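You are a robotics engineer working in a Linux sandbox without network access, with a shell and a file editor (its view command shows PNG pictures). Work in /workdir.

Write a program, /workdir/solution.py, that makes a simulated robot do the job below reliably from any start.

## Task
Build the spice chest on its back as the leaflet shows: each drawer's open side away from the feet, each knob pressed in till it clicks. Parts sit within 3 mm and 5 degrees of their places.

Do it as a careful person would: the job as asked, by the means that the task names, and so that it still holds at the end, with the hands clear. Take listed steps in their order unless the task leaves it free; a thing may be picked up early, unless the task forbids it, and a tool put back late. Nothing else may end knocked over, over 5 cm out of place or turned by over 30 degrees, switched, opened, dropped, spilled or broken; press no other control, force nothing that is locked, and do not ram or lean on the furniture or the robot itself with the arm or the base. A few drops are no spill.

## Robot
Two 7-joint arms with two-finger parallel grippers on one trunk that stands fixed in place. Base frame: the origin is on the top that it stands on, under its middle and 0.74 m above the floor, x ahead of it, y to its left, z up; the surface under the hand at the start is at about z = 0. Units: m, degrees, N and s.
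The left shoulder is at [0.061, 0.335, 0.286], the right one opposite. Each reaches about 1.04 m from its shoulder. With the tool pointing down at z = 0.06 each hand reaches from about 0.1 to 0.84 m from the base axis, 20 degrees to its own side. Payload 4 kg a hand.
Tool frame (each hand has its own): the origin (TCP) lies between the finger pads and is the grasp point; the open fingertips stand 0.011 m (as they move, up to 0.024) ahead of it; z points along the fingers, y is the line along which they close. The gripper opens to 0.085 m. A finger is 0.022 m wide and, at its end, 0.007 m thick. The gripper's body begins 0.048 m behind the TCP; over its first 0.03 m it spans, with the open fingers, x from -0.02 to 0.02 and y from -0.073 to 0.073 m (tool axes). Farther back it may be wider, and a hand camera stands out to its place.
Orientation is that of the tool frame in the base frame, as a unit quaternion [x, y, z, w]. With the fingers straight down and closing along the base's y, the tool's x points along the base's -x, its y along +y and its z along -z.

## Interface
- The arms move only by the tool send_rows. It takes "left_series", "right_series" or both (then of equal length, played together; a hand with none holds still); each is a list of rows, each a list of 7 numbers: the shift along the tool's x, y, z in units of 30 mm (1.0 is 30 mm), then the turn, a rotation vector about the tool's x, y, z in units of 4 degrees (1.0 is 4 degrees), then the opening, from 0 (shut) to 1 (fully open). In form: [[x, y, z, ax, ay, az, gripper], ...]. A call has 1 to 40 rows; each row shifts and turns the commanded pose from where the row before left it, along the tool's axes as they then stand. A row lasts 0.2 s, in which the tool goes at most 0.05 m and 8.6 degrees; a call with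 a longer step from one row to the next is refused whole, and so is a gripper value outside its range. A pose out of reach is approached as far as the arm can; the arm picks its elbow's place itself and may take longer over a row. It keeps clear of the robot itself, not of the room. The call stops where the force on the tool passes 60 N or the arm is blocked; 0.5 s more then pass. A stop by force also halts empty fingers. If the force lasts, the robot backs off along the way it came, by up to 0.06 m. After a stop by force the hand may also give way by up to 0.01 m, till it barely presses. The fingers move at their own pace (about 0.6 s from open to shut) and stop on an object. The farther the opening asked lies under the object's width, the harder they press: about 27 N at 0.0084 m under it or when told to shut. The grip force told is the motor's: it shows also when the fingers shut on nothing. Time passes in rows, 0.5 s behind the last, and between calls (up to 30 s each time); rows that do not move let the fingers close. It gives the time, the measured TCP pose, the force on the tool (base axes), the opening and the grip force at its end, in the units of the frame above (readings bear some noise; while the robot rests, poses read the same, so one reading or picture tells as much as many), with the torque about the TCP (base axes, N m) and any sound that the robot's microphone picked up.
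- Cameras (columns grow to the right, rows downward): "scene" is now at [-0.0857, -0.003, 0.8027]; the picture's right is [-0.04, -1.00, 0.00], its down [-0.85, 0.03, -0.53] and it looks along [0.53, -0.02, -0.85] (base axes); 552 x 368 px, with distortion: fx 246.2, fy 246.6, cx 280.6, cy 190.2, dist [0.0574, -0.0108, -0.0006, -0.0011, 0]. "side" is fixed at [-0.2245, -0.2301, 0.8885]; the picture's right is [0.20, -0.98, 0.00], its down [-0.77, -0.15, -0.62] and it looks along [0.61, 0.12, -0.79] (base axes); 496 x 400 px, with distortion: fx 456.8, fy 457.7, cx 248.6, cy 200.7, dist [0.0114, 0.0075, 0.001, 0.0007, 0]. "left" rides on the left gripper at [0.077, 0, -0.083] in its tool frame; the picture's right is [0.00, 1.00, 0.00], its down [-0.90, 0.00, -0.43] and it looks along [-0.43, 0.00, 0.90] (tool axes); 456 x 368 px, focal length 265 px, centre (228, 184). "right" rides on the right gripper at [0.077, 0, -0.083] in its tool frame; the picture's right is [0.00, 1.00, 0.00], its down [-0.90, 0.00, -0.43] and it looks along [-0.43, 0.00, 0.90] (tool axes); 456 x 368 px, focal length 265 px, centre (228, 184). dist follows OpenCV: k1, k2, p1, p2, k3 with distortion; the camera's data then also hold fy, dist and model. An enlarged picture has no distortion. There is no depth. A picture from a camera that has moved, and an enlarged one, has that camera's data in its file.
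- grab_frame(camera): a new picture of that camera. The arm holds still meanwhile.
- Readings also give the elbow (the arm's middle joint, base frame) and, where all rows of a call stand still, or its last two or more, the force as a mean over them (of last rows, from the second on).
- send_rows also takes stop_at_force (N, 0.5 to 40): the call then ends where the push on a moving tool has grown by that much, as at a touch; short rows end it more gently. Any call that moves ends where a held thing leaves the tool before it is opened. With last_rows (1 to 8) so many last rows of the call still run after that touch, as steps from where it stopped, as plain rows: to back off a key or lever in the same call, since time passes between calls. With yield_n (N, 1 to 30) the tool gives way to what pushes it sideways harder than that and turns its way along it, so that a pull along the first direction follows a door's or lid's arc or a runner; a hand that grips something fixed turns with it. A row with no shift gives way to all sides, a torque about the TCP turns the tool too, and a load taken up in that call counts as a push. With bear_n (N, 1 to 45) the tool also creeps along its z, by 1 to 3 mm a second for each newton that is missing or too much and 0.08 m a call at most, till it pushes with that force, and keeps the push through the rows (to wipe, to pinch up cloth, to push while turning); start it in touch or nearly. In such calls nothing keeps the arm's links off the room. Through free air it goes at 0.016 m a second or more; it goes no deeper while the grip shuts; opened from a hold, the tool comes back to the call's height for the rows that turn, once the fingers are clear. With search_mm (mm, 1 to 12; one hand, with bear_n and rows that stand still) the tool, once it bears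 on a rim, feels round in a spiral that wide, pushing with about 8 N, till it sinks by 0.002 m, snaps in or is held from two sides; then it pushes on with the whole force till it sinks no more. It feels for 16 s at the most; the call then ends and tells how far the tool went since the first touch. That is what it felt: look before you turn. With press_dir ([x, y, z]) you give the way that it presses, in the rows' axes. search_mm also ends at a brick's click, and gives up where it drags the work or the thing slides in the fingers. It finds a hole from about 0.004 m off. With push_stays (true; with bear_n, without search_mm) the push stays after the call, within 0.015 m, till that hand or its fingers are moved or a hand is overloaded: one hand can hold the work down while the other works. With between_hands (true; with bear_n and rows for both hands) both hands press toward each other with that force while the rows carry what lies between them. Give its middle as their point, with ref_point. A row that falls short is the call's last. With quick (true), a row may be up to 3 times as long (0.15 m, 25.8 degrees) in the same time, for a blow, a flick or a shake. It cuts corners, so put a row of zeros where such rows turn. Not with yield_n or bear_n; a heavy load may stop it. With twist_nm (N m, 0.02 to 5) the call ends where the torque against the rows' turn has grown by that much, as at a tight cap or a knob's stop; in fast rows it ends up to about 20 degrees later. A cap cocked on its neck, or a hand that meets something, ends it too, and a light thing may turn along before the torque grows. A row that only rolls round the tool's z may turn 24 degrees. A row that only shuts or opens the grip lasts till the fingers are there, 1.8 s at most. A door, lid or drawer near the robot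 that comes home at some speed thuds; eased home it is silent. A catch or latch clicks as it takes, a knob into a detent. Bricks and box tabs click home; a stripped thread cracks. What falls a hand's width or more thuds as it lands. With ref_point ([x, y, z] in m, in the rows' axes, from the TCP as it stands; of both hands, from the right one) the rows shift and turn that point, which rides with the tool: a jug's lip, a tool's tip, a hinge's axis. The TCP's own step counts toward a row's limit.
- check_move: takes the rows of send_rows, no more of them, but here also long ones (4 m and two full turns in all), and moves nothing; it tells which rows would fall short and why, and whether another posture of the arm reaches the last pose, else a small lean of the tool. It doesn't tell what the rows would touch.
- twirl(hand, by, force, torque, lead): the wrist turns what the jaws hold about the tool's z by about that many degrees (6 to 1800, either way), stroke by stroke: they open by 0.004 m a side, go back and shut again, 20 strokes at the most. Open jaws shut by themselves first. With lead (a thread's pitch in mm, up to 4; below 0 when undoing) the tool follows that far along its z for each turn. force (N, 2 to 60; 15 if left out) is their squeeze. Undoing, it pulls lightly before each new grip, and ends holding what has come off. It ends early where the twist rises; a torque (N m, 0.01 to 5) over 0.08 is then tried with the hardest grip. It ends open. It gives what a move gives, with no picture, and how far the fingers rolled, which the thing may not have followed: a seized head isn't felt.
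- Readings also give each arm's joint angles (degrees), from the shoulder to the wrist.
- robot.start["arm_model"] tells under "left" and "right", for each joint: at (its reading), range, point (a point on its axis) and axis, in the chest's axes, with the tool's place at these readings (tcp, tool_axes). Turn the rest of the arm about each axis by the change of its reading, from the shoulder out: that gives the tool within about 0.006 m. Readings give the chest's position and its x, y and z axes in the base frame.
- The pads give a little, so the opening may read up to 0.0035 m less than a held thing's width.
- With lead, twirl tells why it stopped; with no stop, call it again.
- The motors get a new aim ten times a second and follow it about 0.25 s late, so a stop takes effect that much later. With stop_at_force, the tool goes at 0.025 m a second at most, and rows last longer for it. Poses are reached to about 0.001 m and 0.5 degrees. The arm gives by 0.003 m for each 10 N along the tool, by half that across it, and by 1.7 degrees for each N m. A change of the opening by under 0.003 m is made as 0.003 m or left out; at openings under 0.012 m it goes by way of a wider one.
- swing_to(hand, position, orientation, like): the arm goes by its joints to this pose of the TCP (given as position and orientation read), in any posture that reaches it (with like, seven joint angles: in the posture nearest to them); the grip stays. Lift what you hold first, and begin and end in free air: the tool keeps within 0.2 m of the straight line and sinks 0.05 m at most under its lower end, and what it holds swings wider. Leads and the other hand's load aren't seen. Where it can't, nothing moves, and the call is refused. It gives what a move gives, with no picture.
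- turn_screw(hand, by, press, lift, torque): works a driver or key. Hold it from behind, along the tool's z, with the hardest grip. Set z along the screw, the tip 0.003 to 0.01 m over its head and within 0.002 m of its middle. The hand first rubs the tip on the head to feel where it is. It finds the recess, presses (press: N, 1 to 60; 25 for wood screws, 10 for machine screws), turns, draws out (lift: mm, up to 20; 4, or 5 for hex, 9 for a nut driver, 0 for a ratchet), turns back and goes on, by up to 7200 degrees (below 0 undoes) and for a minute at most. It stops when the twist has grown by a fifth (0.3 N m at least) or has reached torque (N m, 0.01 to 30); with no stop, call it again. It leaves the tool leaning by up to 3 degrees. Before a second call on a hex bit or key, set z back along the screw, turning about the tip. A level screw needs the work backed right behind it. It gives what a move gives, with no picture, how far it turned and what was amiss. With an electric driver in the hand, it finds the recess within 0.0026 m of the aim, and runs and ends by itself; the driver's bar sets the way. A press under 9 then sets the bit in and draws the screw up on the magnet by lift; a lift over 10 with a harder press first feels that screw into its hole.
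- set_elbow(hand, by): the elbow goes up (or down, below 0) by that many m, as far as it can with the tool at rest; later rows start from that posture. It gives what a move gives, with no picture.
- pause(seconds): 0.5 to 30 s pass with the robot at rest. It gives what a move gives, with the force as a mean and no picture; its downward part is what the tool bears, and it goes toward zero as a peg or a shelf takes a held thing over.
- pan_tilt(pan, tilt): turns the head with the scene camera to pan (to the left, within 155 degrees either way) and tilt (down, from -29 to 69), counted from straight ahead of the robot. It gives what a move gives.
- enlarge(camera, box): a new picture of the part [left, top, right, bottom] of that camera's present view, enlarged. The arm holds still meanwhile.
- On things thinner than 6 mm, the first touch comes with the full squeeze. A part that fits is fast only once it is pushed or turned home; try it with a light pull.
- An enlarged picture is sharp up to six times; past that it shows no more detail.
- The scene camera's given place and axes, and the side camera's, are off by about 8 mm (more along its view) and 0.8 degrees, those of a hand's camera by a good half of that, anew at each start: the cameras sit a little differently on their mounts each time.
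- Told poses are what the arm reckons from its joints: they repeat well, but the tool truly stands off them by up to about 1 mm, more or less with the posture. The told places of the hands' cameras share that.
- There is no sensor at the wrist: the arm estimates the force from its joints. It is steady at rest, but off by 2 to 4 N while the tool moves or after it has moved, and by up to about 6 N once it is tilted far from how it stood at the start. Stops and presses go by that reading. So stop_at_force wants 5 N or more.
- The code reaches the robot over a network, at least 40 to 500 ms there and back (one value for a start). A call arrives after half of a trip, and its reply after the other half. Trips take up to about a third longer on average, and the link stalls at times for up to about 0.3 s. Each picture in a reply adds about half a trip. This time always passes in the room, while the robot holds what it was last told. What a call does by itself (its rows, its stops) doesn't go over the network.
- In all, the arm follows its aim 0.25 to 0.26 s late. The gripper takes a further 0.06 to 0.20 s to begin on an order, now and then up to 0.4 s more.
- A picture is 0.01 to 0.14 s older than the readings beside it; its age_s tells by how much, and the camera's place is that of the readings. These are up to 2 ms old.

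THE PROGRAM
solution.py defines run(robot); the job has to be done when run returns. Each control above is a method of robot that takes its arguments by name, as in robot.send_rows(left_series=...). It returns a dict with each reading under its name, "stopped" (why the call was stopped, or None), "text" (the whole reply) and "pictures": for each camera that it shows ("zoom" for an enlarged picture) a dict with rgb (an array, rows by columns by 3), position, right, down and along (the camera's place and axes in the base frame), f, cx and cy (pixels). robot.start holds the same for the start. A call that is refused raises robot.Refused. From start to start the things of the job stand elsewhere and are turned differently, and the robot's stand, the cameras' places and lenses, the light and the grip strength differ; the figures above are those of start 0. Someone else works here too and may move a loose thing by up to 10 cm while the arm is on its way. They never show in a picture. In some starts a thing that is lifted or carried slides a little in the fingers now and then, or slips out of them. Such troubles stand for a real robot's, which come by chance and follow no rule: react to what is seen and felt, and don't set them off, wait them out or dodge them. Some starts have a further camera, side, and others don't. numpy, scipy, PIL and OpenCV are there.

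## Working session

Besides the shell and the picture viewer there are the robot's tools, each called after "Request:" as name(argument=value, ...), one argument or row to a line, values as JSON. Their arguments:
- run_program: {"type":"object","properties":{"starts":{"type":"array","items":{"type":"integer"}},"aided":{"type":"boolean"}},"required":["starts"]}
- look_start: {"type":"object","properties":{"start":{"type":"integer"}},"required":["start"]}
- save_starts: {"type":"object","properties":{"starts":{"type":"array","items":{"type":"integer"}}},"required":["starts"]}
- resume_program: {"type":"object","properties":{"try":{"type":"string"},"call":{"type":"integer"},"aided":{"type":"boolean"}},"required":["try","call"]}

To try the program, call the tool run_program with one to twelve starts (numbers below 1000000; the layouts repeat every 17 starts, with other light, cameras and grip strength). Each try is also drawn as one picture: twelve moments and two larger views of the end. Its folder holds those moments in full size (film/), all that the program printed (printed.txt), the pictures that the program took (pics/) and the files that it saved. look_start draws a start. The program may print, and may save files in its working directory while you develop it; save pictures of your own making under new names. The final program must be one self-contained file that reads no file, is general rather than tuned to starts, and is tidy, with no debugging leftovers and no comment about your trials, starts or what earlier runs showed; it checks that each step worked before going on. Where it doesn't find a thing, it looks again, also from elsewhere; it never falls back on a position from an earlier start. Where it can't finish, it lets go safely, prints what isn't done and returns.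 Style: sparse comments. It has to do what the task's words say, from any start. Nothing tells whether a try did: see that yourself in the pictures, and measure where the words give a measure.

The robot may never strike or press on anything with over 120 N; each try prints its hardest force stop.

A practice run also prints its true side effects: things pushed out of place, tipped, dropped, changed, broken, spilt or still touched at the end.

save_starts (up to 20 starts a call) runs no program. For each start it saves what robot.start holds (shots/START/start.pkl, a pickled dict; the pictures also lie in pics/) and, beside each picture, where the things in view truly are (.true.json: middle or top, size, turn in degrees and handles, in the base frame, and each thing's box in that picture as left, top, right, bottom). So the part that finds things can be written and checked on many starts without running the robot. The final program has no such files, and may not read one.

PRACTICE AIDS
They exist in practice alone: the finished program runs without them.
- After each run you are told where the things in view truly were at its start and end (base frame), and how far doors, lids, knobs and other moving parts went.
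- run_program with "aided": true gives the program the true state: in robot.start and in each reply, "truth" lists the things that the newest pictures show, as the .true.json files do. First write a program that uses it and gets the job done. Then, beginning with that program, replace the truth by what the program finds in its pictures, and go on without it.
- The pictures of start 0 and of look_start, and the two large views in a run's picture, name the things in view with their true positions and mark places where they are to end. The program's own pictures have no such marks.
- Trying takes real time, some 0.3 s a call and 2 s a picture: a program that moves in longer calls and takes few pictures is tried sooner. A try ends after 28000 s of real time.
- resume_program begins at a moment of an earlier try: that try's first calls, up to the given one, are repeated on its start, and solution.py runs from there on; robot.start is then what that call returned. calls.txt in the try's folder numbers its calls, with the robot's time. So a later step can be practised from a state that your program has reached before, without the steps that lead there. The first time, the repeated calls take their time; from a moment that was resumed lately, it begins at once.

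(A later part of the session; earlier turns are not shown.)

```bash
cd /workdir && cat src/i_build.py
```

```text
# ---------------------------------------------------------------- handling a part

PECKS = np.array([(0, 0), (0, 0), (1, 0), (-1, 0), (0, 1), (0, -1), (2, 0), (-2, 0)])
ON_CARCASS = (0.01, 0.01, 0.0005, 0.001, 0.001, 0.2)


class Handler(Planner):
    def held_boxes(self):
        return [box for arm in self.arms if arm.held for box in arm.held.boxes()]

    def see_chest(self, view):
        boxes = self.boxes(self.chest) + self.held_boxes()
        boxes += [Box(box.T, box.half + 0.002) for drawer in self.fitted(*DRAWERS) for box in drawer.boxes()]
        T = slide(CARCASS, levelled(self.chest.T), [view], boxes, 0.006, 2)
        T, share = fit(CARCASS, T, [view], boxes, 0.002, ON_CARCASS)
        self.log('chest', share, T)
        return T if share > 0.55 else None

    def gauge_hold(self, arm, views):
        """Measures how the part sits in the fingers, in which it may have slid and turned."""
        shape, centre, boxes = arm.held.shape, shift(z=fingertip(arm.opening) - 0.01), self.boxes()
        if shape is KNOB:
            shape, doubt, spans, blur = PINCHED_KNOB, (0.002, 0.0005, 0.002, 0.01, 0.1, 0.001), (0.006, 0.006, 30), 0.0005
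        else:
            turns = 0.012 + 0.02 * abs(arm.hold[1, :3]) - 0.008 * abs(arm.hold[1, [1, 2, 0]])
            doubt, spans, blur = np.r_[0.003, 0.003, 0.003, turns], (0.02, 0.02, 20), 0.0015
        T, share = fit(shape, arm.T @ arm.hold, views, boxes, 0.002, doubt, slack=0.0005)
        first = share  #dev
        if share < 0.85:
            slides = np.array(list(itertools.product(*[np.linspace(-span, span, 21) for span in spans])))
            slides = rigids(Rotation.from_euler('y', slides[:, 2:], degrees=True), slides[:, [0, 2, 1]] * (1, 0, 1))
            other = sharpest(shape, arm.T @ centre @ slides @ inv(centre) @ arm.hold, views, boxes, blur)
            other = fit(shape, other, views, boxes, 2 * blur, doubt, slack=0.0005)
            T, share = other if other[1] > share + 0.12 else (T, share)
        self.log('hold', len(views), share, untwist(inv(arm.T @ arm.hold) @ T) * (1000, 1000, 1000, 57, 57, 57), first)
        if share > 0.45:
            arm.hold, arm.held.T = inv(arm.T) @ T, T
        return share

    def sight(self, arm, thing):
        """Measures the part from where the hand hovers, and forgets it if it is not there."""
        shape, boxes, giver = thing.shape, self.boxes(thing), self.other(arm)
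        self.follow(arm, [], rest=1)
        view = self.look(arm.name, shape.bounds.moved(thing.T).corners(0.02))
        if thing.fallen:
            T, share = fit(shape, thing.T, [view], boxes, 0.003, np.multiply(FREE, 0.3), slack=0.0008)
        elif shape is KNOB:
            starts = [knob.T for knob in find_knobs([view], boxes) if norm(knob.middle - thing.middle) < 0.02]
            starts.append(slide(KNOB, thing.T, [view], boxes, 0.004, 8))
            T, share = max((fit(KNOB, T, [view], boxes, 0.0015, LYING) for T in starts), key=lambda each: each[1])
        else:
            T, share = settle(shape, levelled(thing.T, thing.T[2, 3]), [view], boxes, 0.006 if shape in BOARDS else 0.012)
        empty = emptiness(shape, T, [view], boxes)[0]
        self.log('sight', share, empty, untwist(inv(thing.T) @ T) * (1000, 1000, 1000, 57, 57, 57))
        if share > (max(0.95 - 0.1 * len(thing.failures), 0.6) if shape is KNOB else 0.45 + empty):
            thing.T = T
            giver.hold = inv(giver.T) @ T
        elif giver.held is not thing:
            self.forget(thing)
            raise Trouble(f'a {shape.name} is not where it was')

    def pick(self, thing, arm, grip, q):
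        """Takes the part from where it is, be that the other hand; False if it stands otherwise than planned for."""
        planned, giver = thing.T, self.other(arm)
        poses = [T for T in viewpoints(thing.middle, [0.22], (0, 20, -15)) if not self.hidden(thing, T)]
        watcher = self.hidden(thing, arm.forward(q[None])[0][0]) and (self.visit(poses, [arm]) or self.visit(poses))
        thing.failures.append(grip.T)
        if not watcher:
            self.travel(arm, q, grip.opening)
        self.sight(watcher or arm, thing)
        distance, angle = gap(planned, thing.T)
        if distance > 0.005 or angle > 8:
            thing.failures.pop()
            return False
        if watcher:
            self.travel(arm, q, grip.opening)
        T = thing.T @ grip.T
        self.centre(arm, T @ shift(z=-0.035), (0, 0, 0.035))
        self.feel(arm, T)
        if gap(arm.T, T)[0] < 0.003:
            self.open(arm, 0)
        self.log('grip', arm.opening, grip.width, untwist(inv(T) @ arm.T) * (1000, 1000, 1000, 57, 57, 57))
        least = 0.016 if thing.shape is KNOB else grip.width - 0.004 - 0.005 * grip.rough
        if not least < arm.opening < grip.width + 0.003:
            self.open(arm, grip.opening)
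            self.move(arm, T @ shift(z=-HOVER))
            if giver.held is not thing:
                self.forget(thing)
            raise Trouble(f'the {arm.name} hand did not get hold of a {thing.shape.name}')
        thing.failures.pop()
        lift = lift_of(thing)
        arm.held, arm.hold = thing, grip.hold
        if giver.held is thing:
            self.let_go(giver)
            self.move(giver, giver.T @ shift(z=-HOVER))
        else:
            self.work_free(arm)
            self.lift(arm, lift)
        return True

    def work_free(self, arm):
        """Tries whether a part that is in the carcass comes up without it, and else leaves it there."""
        thing, T = arm.held, arm.T
        if CARCASS.bounds.moved(self.chest.T).distance(thing.middle - (0, 0, 0.04)) > 0 or not self.chest_in_sight(arm):
            return
        self.feel(arm, raised(T, 0.012), 15)
        if not self.chest_in_sight(arm):
            self.feel(arm, T)
            self.let_go(arm)
            self.move(arm, T @ shift(z=-HOVER))
            self.forget(thing)
            raise Trouble(f'a {thing.shape.name} is wedged in the carcass')

    def chest_in_sight(self, arm):
        return self.see_chest(self.look(arm.name)) is not None

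    def shove(self, knob):
        """Pushes a knob that no grip reaches into the open with shut fingers; False if there is no way to."""
        arm, q, T, step = self.plan_shove(knob)
        if arm:
            self.log('shove', arm.name, arm.caution, knob.middle * 1000, step * 1000)
            knob.failures.append(inv(knob.T) @ T)
            self.travel(arm, q, 0.0)
            self.centre(arm, T @ shift(z=-0.035), (0, 0, 0.035))
            self.feel(arm, T)
            self.log('beside', (arm.T[:3, 3] - T[:3, 3]) * 1000)
            if gap(arm.T, T)[0] < 0.003:
                self.feel(arm, shift(*step) @ T)
                knob.T = shift(*(arm.T - T)[:2, 3]) @ knob.T
            self.forget(knob)
            self.move(arm, arm.T @ shift(z=-HOVER))
        return bool(arm)

    def let_go(self, arm):
        arm.held = None
        self.open(arm, arm.opening + RELEASE + 0.002)

    def land(self, arm, goals):
        """Brings the held part above the best of the goals, and returns that."""
        landings = self.landings(arm, arm.held, arm.hold, arm.opening, goals)
        if not landings:
            raise NoWay(f'the {arm.name} hand cannot bring the {arm.held.shape.name} to its place')
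        self.travel(arm, landings[0][2])
        self.follow(arm, [], rest=1)
        return landings[0][1]

    def watch(self, arm):
        """The camera that sees the held part along the line of the jaws: the other hand's, or else the head's."""
        axis = abs(arm.hold[1, :2]).argmax()
        watcher = self.face(arm.held, (1, -1), 0.02, 55, 0.36, [self.other(arm)], axis)
        self.busy = arm
        return watcher.name if watcher else 'scene'

    def set_down(self, arm, goals):
        thing, goal = arm.held, self.land(arm, goals)
        if thing.shape in BOARDS and goal[2, 2] > 0.9:
            side = self.watch(arm)
            views = [self.look(arm.name), self.look(side, thing.shape.bounds.moved(thing.T).corners(0.03))]
            self.gauge_hold(arm, views[:1 + (side != 'scene')])
        T = goal @ inv(arm.hold)
        self.move(arm, raised(T, 0.025))
        self.sink(arm, T[2, 3] - 0.002, 6, 0.002)
        self.log('set down', (arm.T[:3, 3] - T[:3, 3]) * 1000, arm.force)
        self.let_go(arm)
        thing.T, thing.relaid = goal, True
        self.follow(arm, line(arm.aim, arm.T @ shift(z=-0.04), 0.02), rest=1)

    def put_aside(self, arm):
        """Leaves the held part on a free place, or failing that where it is."""
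        thing = arm.held
        self.lift(arm, max(0.125 - lowest(thing.shape, thing.T), 0))
        for tilt in (0, 90, -90):
            with contextlib.suppress(NoWay):
                return self.set_down(arm, self.free_places(thing, tilt))
        self.sink(arm, arm.T[2, 3] - min(lowest(thing.shape, thing.T), arm.lowest(arm.q[None])), 6)
        self.let_go(arm)
        self.forget(thing)

    def withdraw(self):
        """Empties both hands and takes them up, clear of anything that may have fallen."""
        for arm in sorted(self.arms, key=lambda each: bool(each.held)):
            for _ in range(2):
                with contextlib.suppress(Trouble):
                    if arm.held:
                        self.put_aside(arm)
                    if not self.other(arm).held:
                        self.rise(arm, 0.22 - arm.lowest(arm.q[None]))
                    break


# ---------------------------------------------------------------- building

class Builder(Handler):
    def gauge_chest(self, view):
        """Measures the carcass as this camera sees it; what is in it goes along."""
        T = self.see_chest(view)
        if T is None:
            self.doubted.append(self.chest)
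            raise Trouble('the carcass is not where it was')
        self.place_chest(T)

    def side_view(self, name, thing):
        """A picture of the part and the carcass, its camera's place made to agree with the carcass."""
        view = self.look(name, np.vstack([each.shape.bounds.moved(each.T).corners(0.012) for each in (thing, self.chest)]))
        T = self.see_chest(view)
        if T is not None:
            view.told = self.chest.T @ inv(T) @ view.told
        return [view] * (T is not None)

    def gauge(self, arm, side):
        """Measures the carcass and the held part, with the help of a camera at the side if there is one."""
        view = self.look(arm.name)
        self.gauge_chest(view)
        return self.gauge_hold(arm, [view] + (self.side_view(side, arm.held) if side else []))

    def enter(self, arm, level, bevel, depth):
        """Sinks by depth below the level at which the part meets the rim, pushing harder once the bevel leads it."""
        for force in (6, 11):
            self.sink(arm, level - depth, force, 0.001)
            self.log('down', '', (arm.T[2, 3] - level) * 1000, arm.force)
            if not depth - 0.0018 > level - arm.T[2, 3] > bevel:
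                break
        return level - arm.T[2, 3] > depth - 0.0018

    def lower(self, arm, home, side):
        """Sinks the part that has entered as far as the hand can go, and sets it straight again where it sticks."""
        for force in (10, 12, 12):
            T = home()
            rise = self.shortfall(arm.held, T, arm.opening, 0.04) or -0.002
            self.sink(arm, T[2, 3] + rise, force)
            self.log('down', '', rise, (arm.T[:3, 3] - T[:3, 3]) * 1000, arm.force)
            if arm.T[2, 3] < T[2, 3] + max(rise, 0) + 0.002:
                break
            self.gauge(arm, side)
            if gap(arm.T, home())[1] > 1:
                self.feel(arm, raised(home(), arm.held.T[2, 3] - FLOOR + 0.002), 15)

    def slide_in(self, arm, seat):
        """Lowers the held board or drawer into its place, trying a little aside where it catches on the rim."""
        thing, side, hold = arm.held, None, arm.hold
        overhead = (abs(apply(inv(hold), CAMERA[:3, 3])) < thing.shape.half + 0.015)[:2].all()
        for n, peck in enumerate(PECKS):
            home = lambda: self.chest.T @ seat @ shift(*0.0009 * peck) @ inv(arm.hold)
            if not side and (n or overhead or thing.shape in BOARDS or self.gauge(arm, None) < 0.7
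                             or gap(hold, arm.hold)[1] > 2):
                side = self.watch(arm)
                self.gauge(arm, side)
            self.move(arm, raised(home(), DEPTH + 0.009))
            self.follow(arm, [], rest=1)
            self.gauge(arm, side)
            T = home()
            self.centre(arm, raised(T, DEPTH + 0.006), arm.hold[:3, 3])
            self.log('above', arm, seat)
            if self.enter(arm, T[2, 3] + DEPTH, 0.002, 0.009):
                if side:
                    self.gauge(arm, side)
                if gap(T, home())[1] < 1.2 and abs(T[2, 3] - home()[2, 3]) < 0.003:
                    self.lower(arm, home, side)
                    return side
            self.move(arm, raised(arm.T, T[2, 3] + DEPTH + 0.035 - arm.T[2, 3]))
            self.follow(arm, [], rest=1)
            if side:
                self.gauge(arm, side)
        raise Trouble(f'the {thing.shape.name} does not go in')

    def is_home(self, arm, thing, seat, side):
        """Whether the pictures show the board or drawer down in its place."""
        view, T = self.look(arm.name), self.chest.T @ seat
        self.gauge_chest(view)
        views = [view] + (self.side_view(side, Thing(thing.shape, T)) if side else [])
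        return find_seated(thing.shape, self.chest.T @ seat, views, self.boxes(thing))

    def sight_hole(self, hole, view):
        """The camera's place and its line of sight to the middle of the hole; nothing if the hole is partly hidden."""
        boxes = [box for knob in self.fitted(KNOB) for box in knob.boxes()] + self.held_boxes()
        rims = [Box(box.T, box.half + 0.001) for box in self.chest.boxes()]
        T = slide(HOLE, hole, [view], boxes, 0.006, 0)
        T, share = fit(HOLE, T, [view], boxes, 0.0015, (0.005, 0.005, 0.001, 1e-5, 1e-5, 1e-5), slack=0.0003)
        self.log('hole', share, (T[:3, 3] - hole[:3, 3]) * 1000, view.sees(apply(hole, HOLE.points), rims).mean())
        if share < 0.85 and not view.sees(apply(hole @ shift(z=0.0005), HOLE.points), rims).all():
            return []
        if share < 0.6:
            self.doubted.append(self.chest)
            raise Trouble('a hole is not where it should be')
        return [(view.T[:3, 3], unit(apply(T, (0, 0, DEPTH)) - view.T[:3, 3]))]

    def locate_hole(self, hole, sights):
        """Where the lines of sight meet, near the level of the drawers' fronts."""
        weights = [np.eye(3) - np.outer(way, way) for _, way in sights] + [np.diag((1e-6, 1e-6, 0.03))]
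        points = [eye for eye, _ in sights] + [(*hole[:2, 3], RIM)]
        mouth = np.linalg.solve(sum(weights), sum(W @ point for W, point in zip(weights, points)))
        self.log('mouth', mouth * 1000)
        return rigid(hole[:3, :3], mouth - (0, 0, DEPTH))

    def peg_in(self, arm, seat):
        """Sets the held knob's peg in its hole; returns the knob's place as found."""
        hole = self.chest.T @ seat @ shift(z=-DEPTH - STEM)
        close = lambda T, shape: shape.bounds.moved(T).corners(0.005)
        if self.gauge_hold(arm, [self.look(arm.name, close(arm.held.T, KNOB))]) < 0.75:
            raise Trouble('a knob sits askew in the fingers')
        steep = self.sight_hole(hole, self.look(arm.name, close(hole, HOLE)))
        hole = self.locate_hole(hole, steep)
        home = lambda: hole @ shift(z=DEPTH + STEM) @ inv(arm.hold)
        for peck in PECKS:
            self.move(arm, raised(home(), PEG + 0.007))
            self.follow(arm, [], rest=1)
            view = self.look(arm.name, np.vstack([close(hole, HOLE), close(arm.held.T, KNOB)]))
            self.gauge_hold(arm, [view])
            hole = self.locate_hole(hole, steep + self.sight_hole(hole, view))
            T = shift(*apply(spin('z', heading(view.T[:3, 2])), (*0.0012 * peck, 0))) @ home()
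            self.centre(arm, raised(T, PEG + 0.003), apply(arm.hold, (0, 0, -STEM - PEG)))
            self.log('above', arm, seat)
            if self.enter(arm, T[2, 3] + PEG, 0.0006, 0.007):
                return inv(self.chest.T) @ hole @ shift(z=DEPTH + STEM)
        raise Trouble('a knob does not find its hole')

    def thumb(self, spot, travel, force):
        """Presses on the spot with shut fingertips."""
        poses = [shift(*spot) @ facing(yaw) @ shift(z=-fingertip(0) - 0.02) for yaw in range(0, 360, 30)]
        arm = self.visit(poses, opening=0.0)
        if arm is None:
            raise Trouble('no hand can press there')
        T = shift(*spot) @ facing(heading(-arm.T[:3, 0])) @ shift(z=-fingertip(0))
        self.centre(arm, raised(T, 0.008), (0, 0, fingertip(0)))
        self.sink(arm, T[2, 3] - travel, force, 0.001)
        self.log('thumb', (arm.T[:3, 3] - T[:3, 3]) * 1000, arm.force, self.heard)
        self.move(arm, raised(T, 0.04))

    def click(self, seat):
        """Presses a knob that stands in its hole till it clicks."""
        top = apply(self.chest.T @ seat, (0, 0, 0.007))
        for force in (25, 32, 40):
            if self.heard.rfind('snap') <= self.heard.rfind('pop'):
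                self.thumb(top, 0.012, force)
        return self.heard.rfind('snap') > self.heard.rfind('pop')

    def insert(self, arm, seat):
        thing, self.heard = arm.held, ''
        seat = inv(self.chest.T) @ self.land(arm, alike(thing.shape, self.chest.T @ seat))
        if thing.shape is KNOB:
            seat = self.peg_in(arm, seat)
        else:
            side = self.slide_in(arm, seat)
        self.let_go(arm)
        home = False
        try:
            self.lift(arm, max(0.06, 0.16 - arm.T[2, 3]))
            home = self.click(seat) if thing.shape is KNOB else self.is_home(arm, thing, seat, side)
        finally:
            if not home:
                self.forget(thing)
        if home:
            thing.seat, thing.T = seat, self.chest.T @ seat
        self.log('done', arm, seat)

    def push_home(self, thing, seat):
        """Deals with a part that is in its place already, or part way in; False if it is not."""
        for goal in alike(thing.shape, self.chest.T @ seat) if thing.known else ():
            foot, angle = apply(inv(goal), thing.T[:3, 3]), gap(goal, thing.T)[1]
            if norm(foot[:2]) < 0.0025 and foot[2] < 0.002 and angle < (8 if thing.shape is KNOB else 2):
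                if thing.shape is KNOB:
                    self.heard = ''
                    self.click(seat)
                thing.seat, thing.T = inv(self.chest.T) @ goal, goal
                return True
            feet = apply(inv(goal) @ thing.T, np.outer((-1, 1), thing.shape.half * (1, 0, 0)))
            entered = abs(feet[:, 1]).max() < 0.004 and abs(foot[0]) < 0.008 and feet[:, 2].max() < DEPTH - 0.003
            if thing.shape is not KNOB and entered and angle < 12 and self.pushes < 5:
                ends = apply(thing.T, [(side * (thing.shape.half[0] - 0.02), 0, DEPTH) for side in (-1, 1)])
                spot = max(ends, key=lambda end: end[2]) if angle > 0.7 else ends.mean(0)
                self.pushes += 1
                self.thumb(spot, min(spot[2] - RIM + 0.002, np.ptp(ends[:, 2]) + 0.003 + (angle <= 0.7)), 18)
                self.forget(thing)
                return True
        return False

    def carry_out(self, thing, way, seat):
        self.log('plan', thing.shape.name, way.arm.name, way.grip.cost, way.arm.caution,
                 'stopover' * (way.stopover is not None), 'meeting' * (way.meeting is not None))
        if self.pick(thing, way.arm, way.grip, way.q):
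            if way.meeting is not None:
                self.travel(way.arm, way.meeting)
                self.gauge_hold(way.arm, [self.look(way.arm.name)])
            elif way.stopover is not None:
                self.set_down(way.arm, [way.stopover])
            else:
                self.insert(way.arm, seat)

    def advance(self, shape, seat):
        """Does the next thing that brings such a part nearer to its place."""
        T, busy = self.chest.T @ seat, any(arm.held for arm in self.arms)
        things = sorted(self.loose(shape), key=lambda each: (not each.fallen, not each.relaid, norm(each.middle - T[:3, 3])))
        for thing in things:
            if not thing.known and not thing.fallen:
                return self.tell_drawer(thing) if shape in DRAWERS else self.tell_shelves(thing.middle)
            if not busy and self.push_home(thing, seat):
                return
            way = self.plan(thing, alike(shape, T))
            if way:
                return self.carry_out(thing, way, seat)
            if busy:
                break
        if shape is KNOB and any(self.shove(knob) for knob in things if not knob.fallen):
            return
        self.doubted += things[:1] + [self.chest]
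        raise Trouble(f'no hand can take a {shape.name} to its place')

    def install(self, shape, seat):
        troubles, self.pushes = [], 0
        for _ in range(50):
            if self.filled(shape, seat) or len(troubles) > 11:
                break
            try:
                while self.doubted:
                    self.review(self.doubted.pop().middle, shape)
                self.hunt(shape, lambda: self.loose(shape) and not (self.lost and self.missing(shape)))
                self.advance(shape, seat)
            except (Trouble, ValueError, cv2.error) as trouble:
                self.log('TROUBLE', trouble)
                print('Setback:', trouble)
                troubles += [trouble] * (4 if isinstance(trouble, NotFound) else 1)
                self.withdraw()
        if not self.filled(shape, seat):
            raise Trouble(f'a {shape.name} is not in its place' + ''.join(f': {last}' for last in troubles[-1:]))

    def prepare(self):
        for arm in self.arms:
            self.move(arm, raised(arm.T, max(0.36 - arm.T[2, 3], 0)))
        for _ in range(2):
            with contextlib.suppress(Trouble):
                return self.take_stock()
            self.log('TROUBLE', 'survey')
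        self.take_stock()

    def retire(self):
        self.withdraw()
        for arm in self.arms:
            with contextlib.suppress(Trouble):
                self.park(arm)
```

```bash
cd /workdir && cat src/h_grip.py; ls runs/043_start500004 runs/043_start500004/pics | head -20; ls runs/043_start500004/pics | wc -l; tail -120 runs/043_start500004/calls.txt | cut -c1-200
```

```text
# ---------------------------------------------------------------- choosing how to take a part

Grip = collections.namedtuple('Grip', 'cost T hold width opening rough', defaults=(False,))
Way = collections.namedtuple('Way', 'arm grip q stopover meeting', defaults=(None, None))
RELEASE = 0.007


def upright_grips(shape):
    """Grips on the top of a standing part; each with the tool's pose in the part's frame. Rolled ones only shift it."""
    depth = 0.02 if shape in BOARDS else 0.015
    for yaw, pitch, roll, offset in itertools.product((0, 90, 180, 270), (0, 15, -15, 30, -30, 45, -45), (0, 10, -10),
                                                      (0, 0.03, -0.03, 0.05, -0.05)):
        span, width = shape.half[1::-1] * (1, 2) if yaw % 180 else shape.half[:2] * (1, 2)
        if width < 0.08 and (not offset or span > 0.08) and not (roll and (shape in BOARDS or yaw % 180)):
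            sine = np.sin(np.radians(pitch))
            tip = spin('z', yaw) @ shift(0.008 * sine - offset, 0, DEPTH - depth + 0.003 * abs(sine))
            T, settled = (tip @ facing(0, pitch, angle) @ shift(z=-fingertip(width)) for angle in (roll, roll / 2))
            cost = abs(pitch) / 15 + abs(roll) / 2 + abs(offset) / 0.006 + 2 * bool(yaw % 180)
            opening = min(width + (0.03 if roll else 0.02), FULL_OPENING)
            yield Grip(cost, T, inv(settled), width + 0.002 * bool(roll), opening, bool(roll))


def knob_grips():
    """Grips on a lying knob. Those that show its peg to the camera can set it in; the rough ones only shift it."""
    across = itertools.product((48, 40, 55, 32, 15, 0, -20, -40, -55), (0, 8, -8, 15, -15), [0], [0])
    skewed = itertools.product(range(-60, 61, 15), (0, 14, -14), (20, -20, 40, -40), [0])
    offside = itertools.product((0, 10, -10), [0], (0, 20, -20, 40, -40), (0.006, -0.006))
    for (lean, roll, skew, aside), flip in itertools.product(list(across) + list(skewed) + list(offside), (0, 180)):
        sine, rolled, skewing = abs(np.sin(np.radians((lean, roll, skew))))
        low = aside or 0.005 * np.clip(lean / 25, -1, 1)
        ahead = (0.0084 - (0.011 - low * np.sign(lean)) * sine - 0.02 * rolled) / np.cos(np.radians(lean))
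        width = 0.02 + 0.012 * skewing
        if ahead > 0.0025:
            T = spin('y', 78) @ shift(0.009 * skewing ** 2) @ facing(180 + skew, -lean, roll * bool(skew))
            T = T @ shift(low, 0, min(ahead, 0.008) - fingertip(width)) @ spin('z', flip)
            rough = bool(skew or flip or lean < 30)
            cost = abs(roll) / 6 + (4 + abs(lean) / 30 + 3 * skewing + bool(aside) if rough else abs(lean - 48) / 20)
            yield Grip(cost, spin('z', 0 if skew else roll) @ T, inv(T), width, width + 0.014, rough)


def rescue_grips(shape):
    """Rough grips from all sides on a fallen board or drawer; a board counts as held by its upper half."""
    pad = np.array(list(itertools.product(np.linspace(-0.01, 0.01, 11), [0], np.arange(-0.001, -0.03, -0.002))))
    skin, overturns = shape.skin(0.004), [np.eye(4), about_middle(spin('y', 180))][:1 + (shape in BOARDS)]
    for jaws, angle in itertools.product((spin('z', 90), np.eye(4), spin('x', 90)), range(0, 360, 15)):
        frame = shape.bounds.T @ jaws @ spin('y', angle)
        width, X = 2 * abs(frame[:3, 1]) @ shape.half, apply(inv(frame), skin)
        if width > 0.081 or shape in BOARDS and frame[2, 2] > 0.01:
            continue
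        for aside, depth in itertools.product(np.arange(-0.084, 0.085, 0.012), (0.006, 0.011, 0.018)):
            tip = frame @ shift(aside, 0, X[abs(X[:, 0] - aside) < 0.011, 2].min(initial=1) + depth)
            touching = apply(tip, pad)[shape.bounds.distance(apply(tip, pad)) < 0]
            if len(touching) > (20 if shape in BOARDS else 45):
                cost = 3 + norm(touching.mean(0) - frame[:3, 3]) / 0.04 + 60 / len(touching) + (width > 0.07)
                for overturn, flip in itertools.product(overturns, (0, 180)):
                    T = tip @ shift(z=-fingertip(width)) @ spin('z', flip)
                    yield Grip(cost, overturn @ T, inv(T), width, min(round(width + 0.02, 3), FULL_OPENING), True)


def on_its_side(T):
    """A knob lying level, with its head where that of the knob at this pose is."""
    return lying(*T[:2, 3], heading(-T[:3, 2]), max(T[2, 3] - 0.0104, 0))


def knob_rescue_grips(T):
    """Rough grips on the head of a knob at any pose; those square to its axis can also lay it down."""
    for grip in grips_of(KNOB):
        own = inv(T) @ on_its_side(T) @ grip.T
        yield grip._replace(T=own, cost=grip.cost + 6, rough=True)
        if abs(own[2, 1]) < 0.1 and abs(own[1, 1]) > 0.99:
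            yield grip._replace(T=own, hold=inv(own), rough=True)


@functools.lru_cache(None)
def grips_of(shape, rescue=False):
    grips = knob_grips() if shape is KNOB else rescue_grips(shape) if rescue else upright_grips(shape)
    return sorted(grips, key=lambda grip: grip.cost)


def lowest(shape, T):
    return shape.bounds.moved(T).corners()[:, 2].min()


def lift_of(thing):
    return 0.045 if thing.shape is KNOB else max(0.12 - lowest(thing.shape, thing.T), 0.05)


def alike(shape, T):
    """The poses in which the part looks the same."""
    turns = range(0, 360, 15) if shape is KNOB else (0, 180) if shape in BOARDS[1:] else (0,)
    return [T @ spin('z', turn) for turn in turns]


def hands_apart(one, other):
    """The room between two hands, each given by its pose and opening."""
    a, b = hand_spheres(one[1]), hand_spheres(other[1])
    return (norm(apply(one[0], a[:, :3])[:, None] - apply(other[0], b[:, :3]), axis=2) - a[:, 3:4] - b[:, 3] - b[:, 4]).min()


class Planner(Surveyor):
    def reachable(self, arm, thing, pairs, left_out=()):
        """For each pair of a pose of the part and a grip, the posture from which to take it, or None."""
        found, lift = [None] * len(pairs), lift_of(thing) * (self.other(arm).held is not thing)
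        for opening in {grip.opening for _, grip in pairs}:
            chosen = [i for i, (_, grip) in enumerate(pairs) if grip.opening == opening]
            tools = [pairs[i][0] @ pairs[i][1].T for i in chosen]
            paths = [[T @ shift(z=-HOVER), T @ shift(z=-HOVER / 2), T, raised(T, lift / 2), raised(T, lift)] for T in tools]
            for i, Q in zip(chosen, self.postures(arm, paths, opening, left_out)):
                found[i] = None if Q is None else Q[0]
        return found

    def open_grips(self, thing):
        """The rescue grips for which the hand has room: the best ones, and unlike each other."""
        grips, boxes = grips_of(thing.shape, True), [box for box in self.boxes() if box.distance(thing.middle) < 0.3]
        tools, free = thing.T @ np.array([grip.T for grip in grips]), []
        for width, opening in {(grip.width, grip.opening) for grip in grips}:
            chosen = np.flatnonzero((tools[:, 2, 2] < -0.35) & [grip.width == width for grip in grips])
            tips = [(x, y * (width / 2 + 0.004), fingertip(width)) for x in (-0.011, 0.011) for y in (-1, 1)]
            chosen = chosen[apply_each(tools[chosen], np.array(tips))[..., 2].min(1) > 0.0012]
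            hand = hand_spheres(opening)
            X = apply_each(tools[chosen], hand[:, :3])
            room = np.min([X[..., 2] + 0.001] + [box.distance(X) for box in boxes], axis=0)
            free += list(chosen[(room - hand[:, 3] - hand[:, 4] * self.busy.caution).min(1) > 0])
        kept = []
        for i in sorted(free, key=lambda i: grips[i].cost + 4 * tools[i, 2, 2]):
            if len(kept) < 100 and (norm((tools[kept] - tools[i])[:, :3] * (1, 1, 1, 20), axis=(1, 2)) > 0.4).all():
                kept.append(i)
        return [grips[i]._replace(cost=grips[i].cost + 4 + 4 * tools[i, 2, 2]) for i in kept]

    def hidden(self, thing, tool):
        """Whether other things hide the top of the part from the camera of a hand at this pose."""
        X, eye = apply(thing.T, thing.shape.skin()), apply(tool, CAMERA[:3, 3])
        X = X[X[:, 2] > X[:, 2].max() - 0.02]
        return np.any([box.hides(eye, X) for box in self.boxes(thing)], axis=0).mean() > 0.25

    def picks(self, thing, rescue):
        """The ways to take the part, the best first; grips like those that have failed come last."""
        T, grips, picks = thing.T, grips_of(thing.shape), []
        if rescue:
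            grips = list(knob_rescue_grips(T)) if thing.shape is KNOB else self.open_grips(thing)
        elif thing.shape is KNOB:
            T = lying(*T[:2, 3], heading(-T[:3, 2]))
            grips = [grip._replace(opening=grip.opening - 0.006 * (1 - self.busy.caution)) for grip in grips]
        for arm in [arm for arm in self.arms if not arm.held]:
            for grip, q in zip(grips, self.reachable(arm, thing, [(T, grip) for grip in grips])):
                if q is not None:
                    cost = grip.cost + strain(q) + self.crossing(arm, q) + 0.5 * (arm is not self.busy)
                    picks.append((cost + 2 * thing.failed(grip.T), Way(arm, grip, q)))
        return sorted(picks, key=lambda pick: pick[0])

    def shortfall(self, thing, tool, width, most):
        """How far above its place the hand has to let go of the part for want of room, or None if too far."""
        hand, rises = hand_spheres(width + RELEASE), np.arange(0, most, 0.002)
        X = apply(tool, hand[:, :3]) + rises[:, None, None] * (0, 0, 1)
        boxes = [box for box in self.boxes(thing) if box.distance(tool[:3, 3]) < 0.4]
        room = np.min([X[..., 2]] + [box.distance(X) for box in boxes], axis=0) - hand[:, 3] - hand[:, 4]
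        return next((rise for rise, least in zip(rises, room.min(1)) if least > 0), None)

    def landings(self, arm, thing, hold, width, goals):
        """The goals to which the part so held can be brought: cost, goal, and the posture above it."""
        options = []
        for goal in goals:
            T, level = goal @ inv(hold), lowest(thing.shape, goal)
            rise = self.shortfall(thing, T, width, 0.034 if thing.shape is not KNOB and level > FLOOR / 2 else 0.005)
            if rise is not None:
                above = (0.165 if thing.shape is KNOB else 0.13) - level
                path = [raised(T, above), raised(T, (above + rise) / 2), raised(T, rise)]
                options.append((rise, goal, path + [path[-1] @ shift(z=-0.04)]))
        paths = self.postures(arm, [path for _, _, path in options], width + RELEASE, (thing,)) if options else []
        return sorted(((rise / 0.01 + strain(Q[0]) + 0.1 * abs(Q[0, 6]) + 0.3 * abs(Q[0, 4]), goal, Q[0])
                       for (rise, goal, _), Q in zip(options, paths) if Q is not None), key=lambda each: each[0])

    def direct(self, thing, picks, goals):
        """The best pick that can also be landed at one of the goals: its cost, the way and the goal."""
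        best, landings = (np.inf, None, None), {}
        for cost, way in picks:
            if cost < best[0]:
                key = way.arm, way.grip.hold.tobytes()
                if key not in landings:
                    landings[key] = self.landings(way.arm, thing, way.grip.hold, way.grip.width, goals)
                for extra, goal, _ in landings[key][:1]:
                    best = min(best, (cost + extra, way, goal), key=lambda each: each[0])
        return best

    def free_places(self, thing, tilt=0):
        """The roomiest poses in which the part stands, or lies on its side, within the ground that the kit covers."""
        T = lying(0, 0, 0) if thing.shape is KNOB else about_middle(spin('x', tilt))
        T = raised(T, -lowest(thing.shape, T) * bool(tilt))
        spots = [(x, y) for x in np.arange(0.15, 0.7, 0.025) for y in np.arange(-0.45, 0.6, 0.025)
                 if cv2.pointPolygonTest(self.ground, (x, y), True) > 0.01]
        places = np.array([(x, y, yaw) for x, y in spots for yaw in range(0, 360, 30)])
        poses = rigids(Rotation.from_euler('z', places[:, 2:], degrees=True), places * (1, 1, 0)) @ T
        X = apply_each(poses, thing.shape.skin(0.05))
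        room = np.min([box.distance(X) for box in self.boxes(thing)]
                      + [norm((X - arm.base)[..., :2], axis=2) - 0.12 for arm in self.arms], axis=(0, 2))
        kept = []
        for i in np.argsort(0.1 * norm(poses[:, :3, 3] - self.chest.middle, axis=1) - np.minimum(room, 0.07)):
            if room[i] > 0.02 and len(kept) < 64 and (norm((places[kept] - places[i]) / (0.08, 0.08, 45), axis=1) > 1).all():
                kept.append(i)
        return list(poses[kept])

    def stopovers(self, thing, goals):
        """Poses on the top from which the part can be brought to a goal with a good grip."""
        poses = self.free_places(thing)
        usable = np.zeros(len(poses), bool)
        for arm, grip in itertools.product(self.arms, grips_of(thing.shape)[:3]):
            if poses and self.landings(arm, thing, grip.hold, grip.width, goals):
                postures = self.reachable(arm, thing, [(T, grip) for T in poses], (thing,))
                usable |= [q is not None and strain(q) < 0.3 for q in postures]
        return [T for T, good in zip(poses, usable) if good] or poses

    def meeting(self, thing, giver, grip):
        """The posture in which a hand with this grip best offers the part to the other hand, with its cost."""
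        taker, best, first = self.other(giver), (np.inf, None), inv(grip.hold)
        seconds = [second for second in grips_of(thing.shape)
                   if all(hands_apart((first, grip.width + RELEASE), (second.T @ shift(z=-back), second.opening)) > 0.008
                          for back in (0, 0.03))]
        poses = rigids(Rotation.random(6000, CHANCE), CHANCE.uniform((0.3, -0.15, 0.2), (0.65, 0.2, 0.4), (6000, 3)))
        for second in seconds[:3]:
            tools = poses @ first, poses @ second.T
            ease = np.min([T[:, :3, 2] @ (0.3, -0.6 * arm.side, -0.75) for arm, T in zip((giver, taker), tools)], axis=0)
            paths = [[[T @ shift(z=-HOVER), T] for T in each[np.argsort(-ease)[:80]]] for each in tools]
            offers = self.postures(giver, paths[0], grip.width + RELEASE, (thing,), apply(grip.hold, thing.shape.skin()))
            for P, Q in zip(offers, self.postures(taker, paths[1], second.opening, (thing,))):
                if P is not None and Q is not None and second.cost / 3 + strain(P[1]) + strain(Q[1]) < best[0]:
                    if taker.room(Q, second.opening, [], giver.spheres(P[1], False)).min() > 0.03:
                        best = (second.cost / 3 + strain(P[1]) + strain(Q[1]), P[1])
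        return best

    def shoves(self, knob):
        """Straight pushes that give the knob more room, each as its cost, the tool's pose behind the knob, and the step."""
        level = lying(*knob.T[:2, 3], heading(-knob.T[:3, 2]))
        X = apply(level, [(0, side * radius, height) for height, radius in KNOB.PROFILE for side in (-1, 1)])
        lengths, inside = np.arange(0, 0.1, 0.005), lambda spot: cv2.pointPolygonTest(self.ground, spot[:2].tolist(), True)
        stances = list(itertools.product((0, 15, -15, 30, -30), (0, 20, -20), (0, 0.006, -0.006), (90, -90)))
        for yaw in range(0, 360, 15):
            frame = flat(*knob.middle[:2], yaw)
            steps, back = np.outer(lengths, frame[:3, 0]), apply(inv(frame), X)[:, 0].min()
            room = np.min([box.distance(X + steps[:, None]) for box in self.boxes(knob)]
                          + [norm((X + steps[:, None] - arm.base)[..., :2], axis=2) - 0.1 for arm in self.arms], axis=(0, 2))
            free = np.minimum.accumulate(room) > min(room[0], 0.003) - 0.002
            free &= [inside(knob.middle + step) > min(inside(knob.middle), 0) - 0.015 for step in steps]
            gains = np.where(free, np.minimum(room, room[0] + 0.03) - room[0] - 0.15 * lengths, -1)
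            for pitch, roll, aside, turn in stances * bool(gains.max() > 0.002):
                tip = shift(back - 0.017, aside, 0.003 + abs(pitch) / 5000 + abs(roll) / 8000) @ facing(turn, pitch, roll)
                cost = abs(pitch) / 20 + abs(roll) / 10 + abs(aside) / 0.004 - gains.max() / 0.005
                yield cost, frame @ tip @ shift(z=-fingertip(0)), steps[gains.argmax()]

    def plan_shove(self, knob):
        """The best of the shoves: the arm, its posture above the start, the tool's pose there, and the step."""
        shoves, ways = list(self.shoves(knob)), []
        stages = [(0, HOVER), (0, HOVER / 2), (0, 0), (0.25, 0), (0.5, 0), (0.75, 0), (1, 0), (1, HOVER)]
        paths = [[shift(*step * share) @ T @ shift(z=-back) for share, back in stages] for _, T, step in shoves]
        for caution in (1.0, 0.4):
            for arm in self.arms * bool(shoves):
                arm.caution = caution
                for (cost, T, step), Q in zip(shoves, self.postures(arm, paths, 0.0, (knob,))):
                    if Q is not None:
                        cost += strain(Q[0]) + self.crossing(arm, Q[0]) + 2 * knob.failed(inv(knob.T) @ T)
                        ways.append((cost, arm, Q[0], T, step))
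            if ways:
                return min(ways, key=lambda way: way[0])[1:]
        return None, None, None, None

    def plan(self, thing, goals):
        """How to take the part, and a stopover on the top or a change of hands if that is wanted for a better grip."""
        stopovers, held = None, any(arm.held is thing for arm in self.arms)
        for caution, rescue in itertools.product((1.0, 0.5, 0.15), (False,) if held else (False, True)[int(thing.fallen):]):
            for arm in self.arms:
                arm.caution = caution
            picks = self.picks(thing, rescue)
            cost, way, _ = self.direct(thing, [pick for pick in picks if thing.known and not pick[1].grip.rough], goals)
            if way and cost < min(picks[0][0] + 6, 9):
                return way
            stopovers = stopovers or self.stopovers(thing, goals)
            shortlist = picks[:40] if rescue and thing.shape is not KNOB else picks
            other_cost, other, stopover = self.direct(thing, shortlist, stopovers)
            if other and (not way or other_cost < cost - 2 and not thing.relaid):
                return other._replace(stopover=stopover)
            if way:
                return way
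            best = (np.inf, None)
            for cost, way in picks[:30 * (rescue and thing.shape is not KNOB)]:
                if cost < best[0] - 2:
                    extra, q = self.meeting(thing, way.arm, way.grip)
                    best = min(best, (cost + extra, way._replace(meeting=q)), key=lambda each: each[0])
            if best[0] < np.inf:
                return best[1]
runs/043_start500004:
calls.txt
film
film.png
pics
printed.txt
solution.py

runs/043_start500004/pics:
000_left.json
000_left.png
000_right.json
000_right.png
000_scene.json
000_scene.png
000_side.json
000_side.png
016_zoom.json
016_zoom.png
017_zoom.json
406
882 1892.9 s send_rows
883 1896.1 s send_rows
884 1899.3 s send_rows
885 1900.9 s send_rows
886 1901.0 s grab_frame
887 1904.2 s send_rows
888 1907.2 s send_rows
889 1910.4 s swing_to
890 1912.2 s send_rows
891 1912.3 s grab_frame
892 1915.3 s send_rows
893 1917.1 s swing_to
894 1917.2 s grab_frame
895 1919.2 s send_rows
896 1919.3 s grab_frame
897 1933.1 s send_rows
898 1936.7 s send_rows
899 1939.3 s swing_to
900 1942.7 s send_rows
901 1943.4 s send_rows
902 1943.5 s enlarge
903 1944.8 s send_rows
904 1946.2 s send_rows
905 1947.2 s send_rows
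906 1948.3 s send_rows
907 1951.0 s send_rows
908 1954.9 s send_rows
909 1957.5 s swing_to
910 1959.0 s send_rows
911 1959.1 s grab_frame
912 1962.8 s send_rows
913 1966.0 s send_rows
914 1969.1 s send_rows
915 1970.7 s send_rows
916 1970.8 s grab_frame
917 1974.1 s send_rows
918 1977.1 s send_rows
919 1980.3 s swing_to
920 1982.1 s send_rows
921 1982.2 s grab_frame
922 1985.5 s send_rows
923 1987.3 s swing_to
924 1987.3 s grab_frame
925 1989.6 s send_rows
926 1989.7 s grab_frame
927 2003.5 s send_rows
928 2007.0 s send_rows
929 2009.7 s swing_to
930 2013.1 s send_rows
931 2013.9 s send_rows
932 2014.0 s enlarge
933 2015.3 s send_rows
934 2016.7 s send_rows
935 2017.6 s send_rows
936 2018.8 s send_rows
937 2021.3 s send_rows
938 2025.1 s send_rows
939 2027.7 s swing_to
940 2029.3 s send_rows
941 2029.4 s grab_frame
942 2033.0 s send_rows
943 2036.2 s send_rows
944 2039.4 s send_rows
945 2041.0 s send_rows
946 2041.0 s grab_frame
947 2044.3 s send_rows
948 2047.3 s send_rows
949 2050.5 s swing_to
950 2052.3 s send_rows
951 2052.4 s grab_frame
952 2055.4 s send_rows
953 2057.2 s swing_to
954 2057.3 s grab_frame
955 2059.3 s send_rows
956 2059.4 s grab_frame
957 2072.1 s send_rows
958 2075.4 s send_rows
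959 2078.0 s swing_to
960 2081.4 s send_rows
961 2082.3 s send_rows
962 2082.4 s enlarge
963 2083.7 s send_rows
964 2085.0 s send_rows
965 2086.0 s send_rows
966 2087.2 s send_rows
967 2089.8 s send_rows
968 2093.7 s send_rows
969 2096.3 s swing_to
970 2097.9 s send_rows
971 2098.0 s grab_frame
972 2101.6 s send_rows
973 2104.8 s send_rows
974 2108.0 s send_rows
975 2109.6 s send_rows
976 2109.6 s grab_frame
977 2113.1 s send_rows
978 2116.1 s send_rows
979 2119.3 s swing_to
980 2121.1 s send_rows
981 2121.2 s grab_frame
982 2124.5 s send_rows
983 2126.8 s swing_to
984 2126.8 s grab_frame
985 2128.9 s send_rows
986 2129.0 s grab_frame
987 2142.7 s send_rows
988 2146.1 s send_rows
989 2148.9 s swing_to
990 2152.2 s send_rows
991 2153.0 s send_rows
992 2153.1 s enlarge
993 2154.4 s send_rows
994 2155.6 s send_rows
995 2156.6 s send_rows
996 2157.9 s send_rows
997 2158.9 s send_rows
998 2160.1 s send_rows
999 2162.7 s send_rows
1000 2166.8 s send_rows
1001 2170.8 s send_rows
```

```bash
cd /workdir && ls runs/043_start500004/pics | grep zoom.png | tail -30 | tr '\n' ' '; cat mont.py | head -30; cat tail_dev.py; cat dev_resume
```

```text
461_zoom.png 486_zoom.png 489_zoom.png 510_zoom.png 522_zoom.png 547_zoom.png 572_zoom.png 582_zoom.png 583_zoom.png 586_zoom.png 602_zoom.png 628_zoom.png 632_zoom.png 643_zoom.png 644_zoom.png 647_zoom.png 671_zoom.png 681_zoom.png 682_zoom.png 685_zoom.png 708_zoom.png 748_zoom.png 777_zoom.png 810_zoom.png 842_zoom.png 873_zoom.png 905_zoom.png 936_zoom.png 967_zoom.png 997_zoom.png import sys
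from PIL import Image, ImageDraw
def mont(files, cols, out='/tmp/m.png', scale=1):
    ims=[Image.open(f).convert('RGB') for f in files]
    if scale!=1: ims=[i.resize((int(i.width*scale),int(i.height*scale)),Image.LANCZOS) for i in ims]
    w=max(i.width for i in ims); h=max(i.height for i in ims)
    W=Image.new('RGB',(w*cols,h*((len(ims)+cols-1)//cols)))
    for i,im in enumerate(ims):
        ImageDraw.Draw(im).text((3,3),files[i].split('/')[-1],fill=(255,255,0))
        W.paste(im,((i%cols)*w,(i//cols)*h))
    W.save(out)
if __name__=='__main__':
    mont(sys.argv[3:],int(sys.argv[1]),scale=float(sys.argv[2]))


import io, os, pickle, sys, traceback
np.set_printoptions(suppress=True, linewidth=200, precision=2)
SHAPES = {s.name: s for s in (CARCASS, EASEL, KNOB, RACK, BLOCK) + BOARDS + DRAWERS}
class Spy:
    def __init__(s, robot):
        s._r = robot; s.start = dict(robot.start); s.Refused = robot.Refused; s.n = 0; s.last = robot.start
    def __getattr__(s, name):
        def f(**a):
            s.n += 1
            try: reply = getattr(s._r, name)(**a)
            except s.Refused as e:
                s.n -= 1; note('REFUSED', name, str(e)[:200]); raise
            if 'clock' in reply: s.last = reply
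            if reply.get('stopped') or reply.get('heard'): note('  call', s.n, name, brief(reply['text']))
            return reply
        return f
LOGFILE = open('log.txt', 'w')
def note(*a): print(*a, file=LOGFILE, flush=True)
def brief(text): return ' '.join(l for l in text.split('\n') if not l.startswith(('left_', 'right_', 'chest', 'head', 'clock', 'left joints', 'right joints'))).replace('; the commanded pose is now the measured one', '')[:300]
def tellT(shape, T): return ((Thing(shape, T).middle * 1000).round(0).tolist(), round(heading(T[:3, 0])), round(np.degrees(np.arccos(np.clip(T[2, 2], -1, 1)))))
def setting(name, default=None): return open('/workdir/' + name).read().strip() if os.path.exists('/workdir/' + name) else default
pack = lambda k, x: cv2.imencode('.png', np.ascontiguousarray(x))[1] if k == 'rgb' else cv2.imencode('.png', (x * 5000).astype(np.uint16))[1] if k == 'clear' else x
class Dev(Builder):
    def finish(s, first):
        for n, (shape, seat) in list(enumerate(STEPS))[first:int(setting('dev_last', 99))]:
            s.log('step', n); s.install(shape, seat)
        s.retire()
    views = []; states = {}; reviews = []
    def look(s, *a, **k):
        v = super().look(*a, **k)
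        s.views.append((s.robot.n, {k: pack(k, x) for k, x in v.__dict__.items() if k not in ('image', 'camera', 'fingers')}, v.camera.name, [(b_.T, b_.half) for b_ in v.fingers])); return v
    def truth(s, camera):
        tr = s.robot.grab_frame(camera=camera)['truth']; return tr['things'] if isinstance(tr, dict) else tr
    def state(s):
        return dict(things=[(t.shape.name, {k: v for k, v in t.__dict__.items() if k != 'shape'}) for t in s.things], cameras={n: dict(c.__dict__) for n, c in s.cameras.items()},
                    ground=getattr(s, 'ground', None), n=s.robot.n, grips=[a.grip for a in s.arms], busy=s.arms.index(s.busy))
    def log(s, what, *a):
        aided = 'truth' in s.robot.start
        if what == 'TROUBLE' and not isinstance(a[0], (Trouble, str)): traceback.print_exc(file=LOGFILE)
        if what == 'review': s.reviews.append((s.robot.n, a, s.state()))
        if what == 'step': s.states[a[0]] = pickle.dumps(s.state()); pickle.dump(s.states, open('states.pkl', 'wb'))
        if what in ('above', 'done'):
            if not aided or not os.path.exists('/workdir/dev_truth'): return
            arm, seat = a
            tr = s.truth(arm.name)
            ch = [t for t in tr if 'carcass' in t['name']]
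            if not ch: return
            C = flat(*ch[0]['centre'][:2], ch[0]['yaw']); P = C @ seat
            tr = [t for t in tr if 'carcass' not in t['name']]
            t = max(tr, key=lambda t: t['centre'][2] - 5 * norm(np.array(t['centre'][:2]) - P[:2, 3]))
            a = (t['name'], apply(inv(P), t['centre']) * 1000, (t['yaw'] - heading(P[:3, 0]) + 90) % 180 - 90, t.get('tilt'))
        if what == 'seek':
            a = (a[0].name, tellT(a[0], a[1])) + a[2:]
        if what in ('review', 'TROUBLE') and aided and s.lost:
            a += ('lost', [(t.shape.name, tellT(t.shape, t.T)) for t in s.lost])
            if what == 'review': a += tuple((t['name'], t['centre'], t['yaw'], t.get('tilt')) for t in s.truth('scene') if any(x.shape.name in t['name'] for x in s.lost))
        if what == 'chest': a = (a[0], a[1][:3, 3] * 1000, heading(a[1][:3, 0]))
        if what == 'down': a = a[1:]
        if what == 'route':
            if a[1]: return
            a = (a[0].name, 'NONE', np.degrees(a[0].q).round(), np.degrees(a[2]).round(), a[0].T[:3, 3], s.room(a[0], a[0].q[None], a[0].opening, load=a[0].load(), parked=False))
        if what == 'swept':
            if a[1][0] < 0.005 and not a[4]: return
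            a = (a[0].name, np.round(a[1], 3), np.degrees(a[0].q).round(), np.degrees(a[2]).round(), brief(a[3]))
        note(f'[{s.robot.n} {s.robot.last["clock"]:.0f}s]', what, *[round(float(x), 4) if isinstance(x, (float, np.floating)) else x for x in a])
def run(robot):
    spy = Spy(robot); resumed = robot.start['clock'] > 1
    if resumed:
        folder, step = open('/workdir/dev_resume').read().split()[:2]
        st = pickle.loads(pickle.load(open(f'/workdir/runs/{folder}/states.pkl', 'rb'))[int(step)])
        spy.start['pictures'] = {n: dict(f=1, cx=0, cy=0, rgb=np.zeros((2, 2, 3))) for n in st['cameras']}
    b = Dev(spy); globals()["LOG"] = b.log
    try:
        if resumed:
            for n, c in st['cameras'].items(): b.cameras[n].__dict__.update(c)
            for name, d in st['things']:
                t = Thing(SHAPES[name], d['T']); t.__dict__.update(d); t.known = t.known or (t.shape not in DRAWERS and 'failures' not in d); b.things.append(t)
            b.easel, b.chest = b.things[:2]; b.unknown = []; b.ground = st['ground']; spy.n = st['n']; b.busy = b.arms[st['busy']]
            for arm, g in zip(b.arms, st['grips']): arm.grip = g
            if os.path.exists('/workdir/dev_hook.py'): exec(open('/workdir/dev_hook.py').read(), globals(), locals())
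            b.finish(int(step))
        else:
            b.prepare(); b.finish(0)
    except Exception:
        traceback.print_exc(file=LOGFILE); print(traceback.format_exc()[-200:])
    note('calibration', [(untwist(c.mount) * (1000, 1000, 1000, 57, 57, 57)).round(2) for c in b.cameras.values()])
    out = {'views': b.views}
    out['reviews'] = b.reviews
    out['cameras'] = {n: c.__dict__ for n, c in b.cameras.items()}
    out['things'] = [(t.shape.name, t.T, t.seat) for t in b.things]
    pickle.dump(out, open('views.pkl', 'wb'))
    print('clock', b.robot.last['clock'], 'calls', b.robot.n, 'pictures', len(b.views), 'MB', __import__('resource').getrusage(0).ru_maxrss // 1024)
035_start45 9
```

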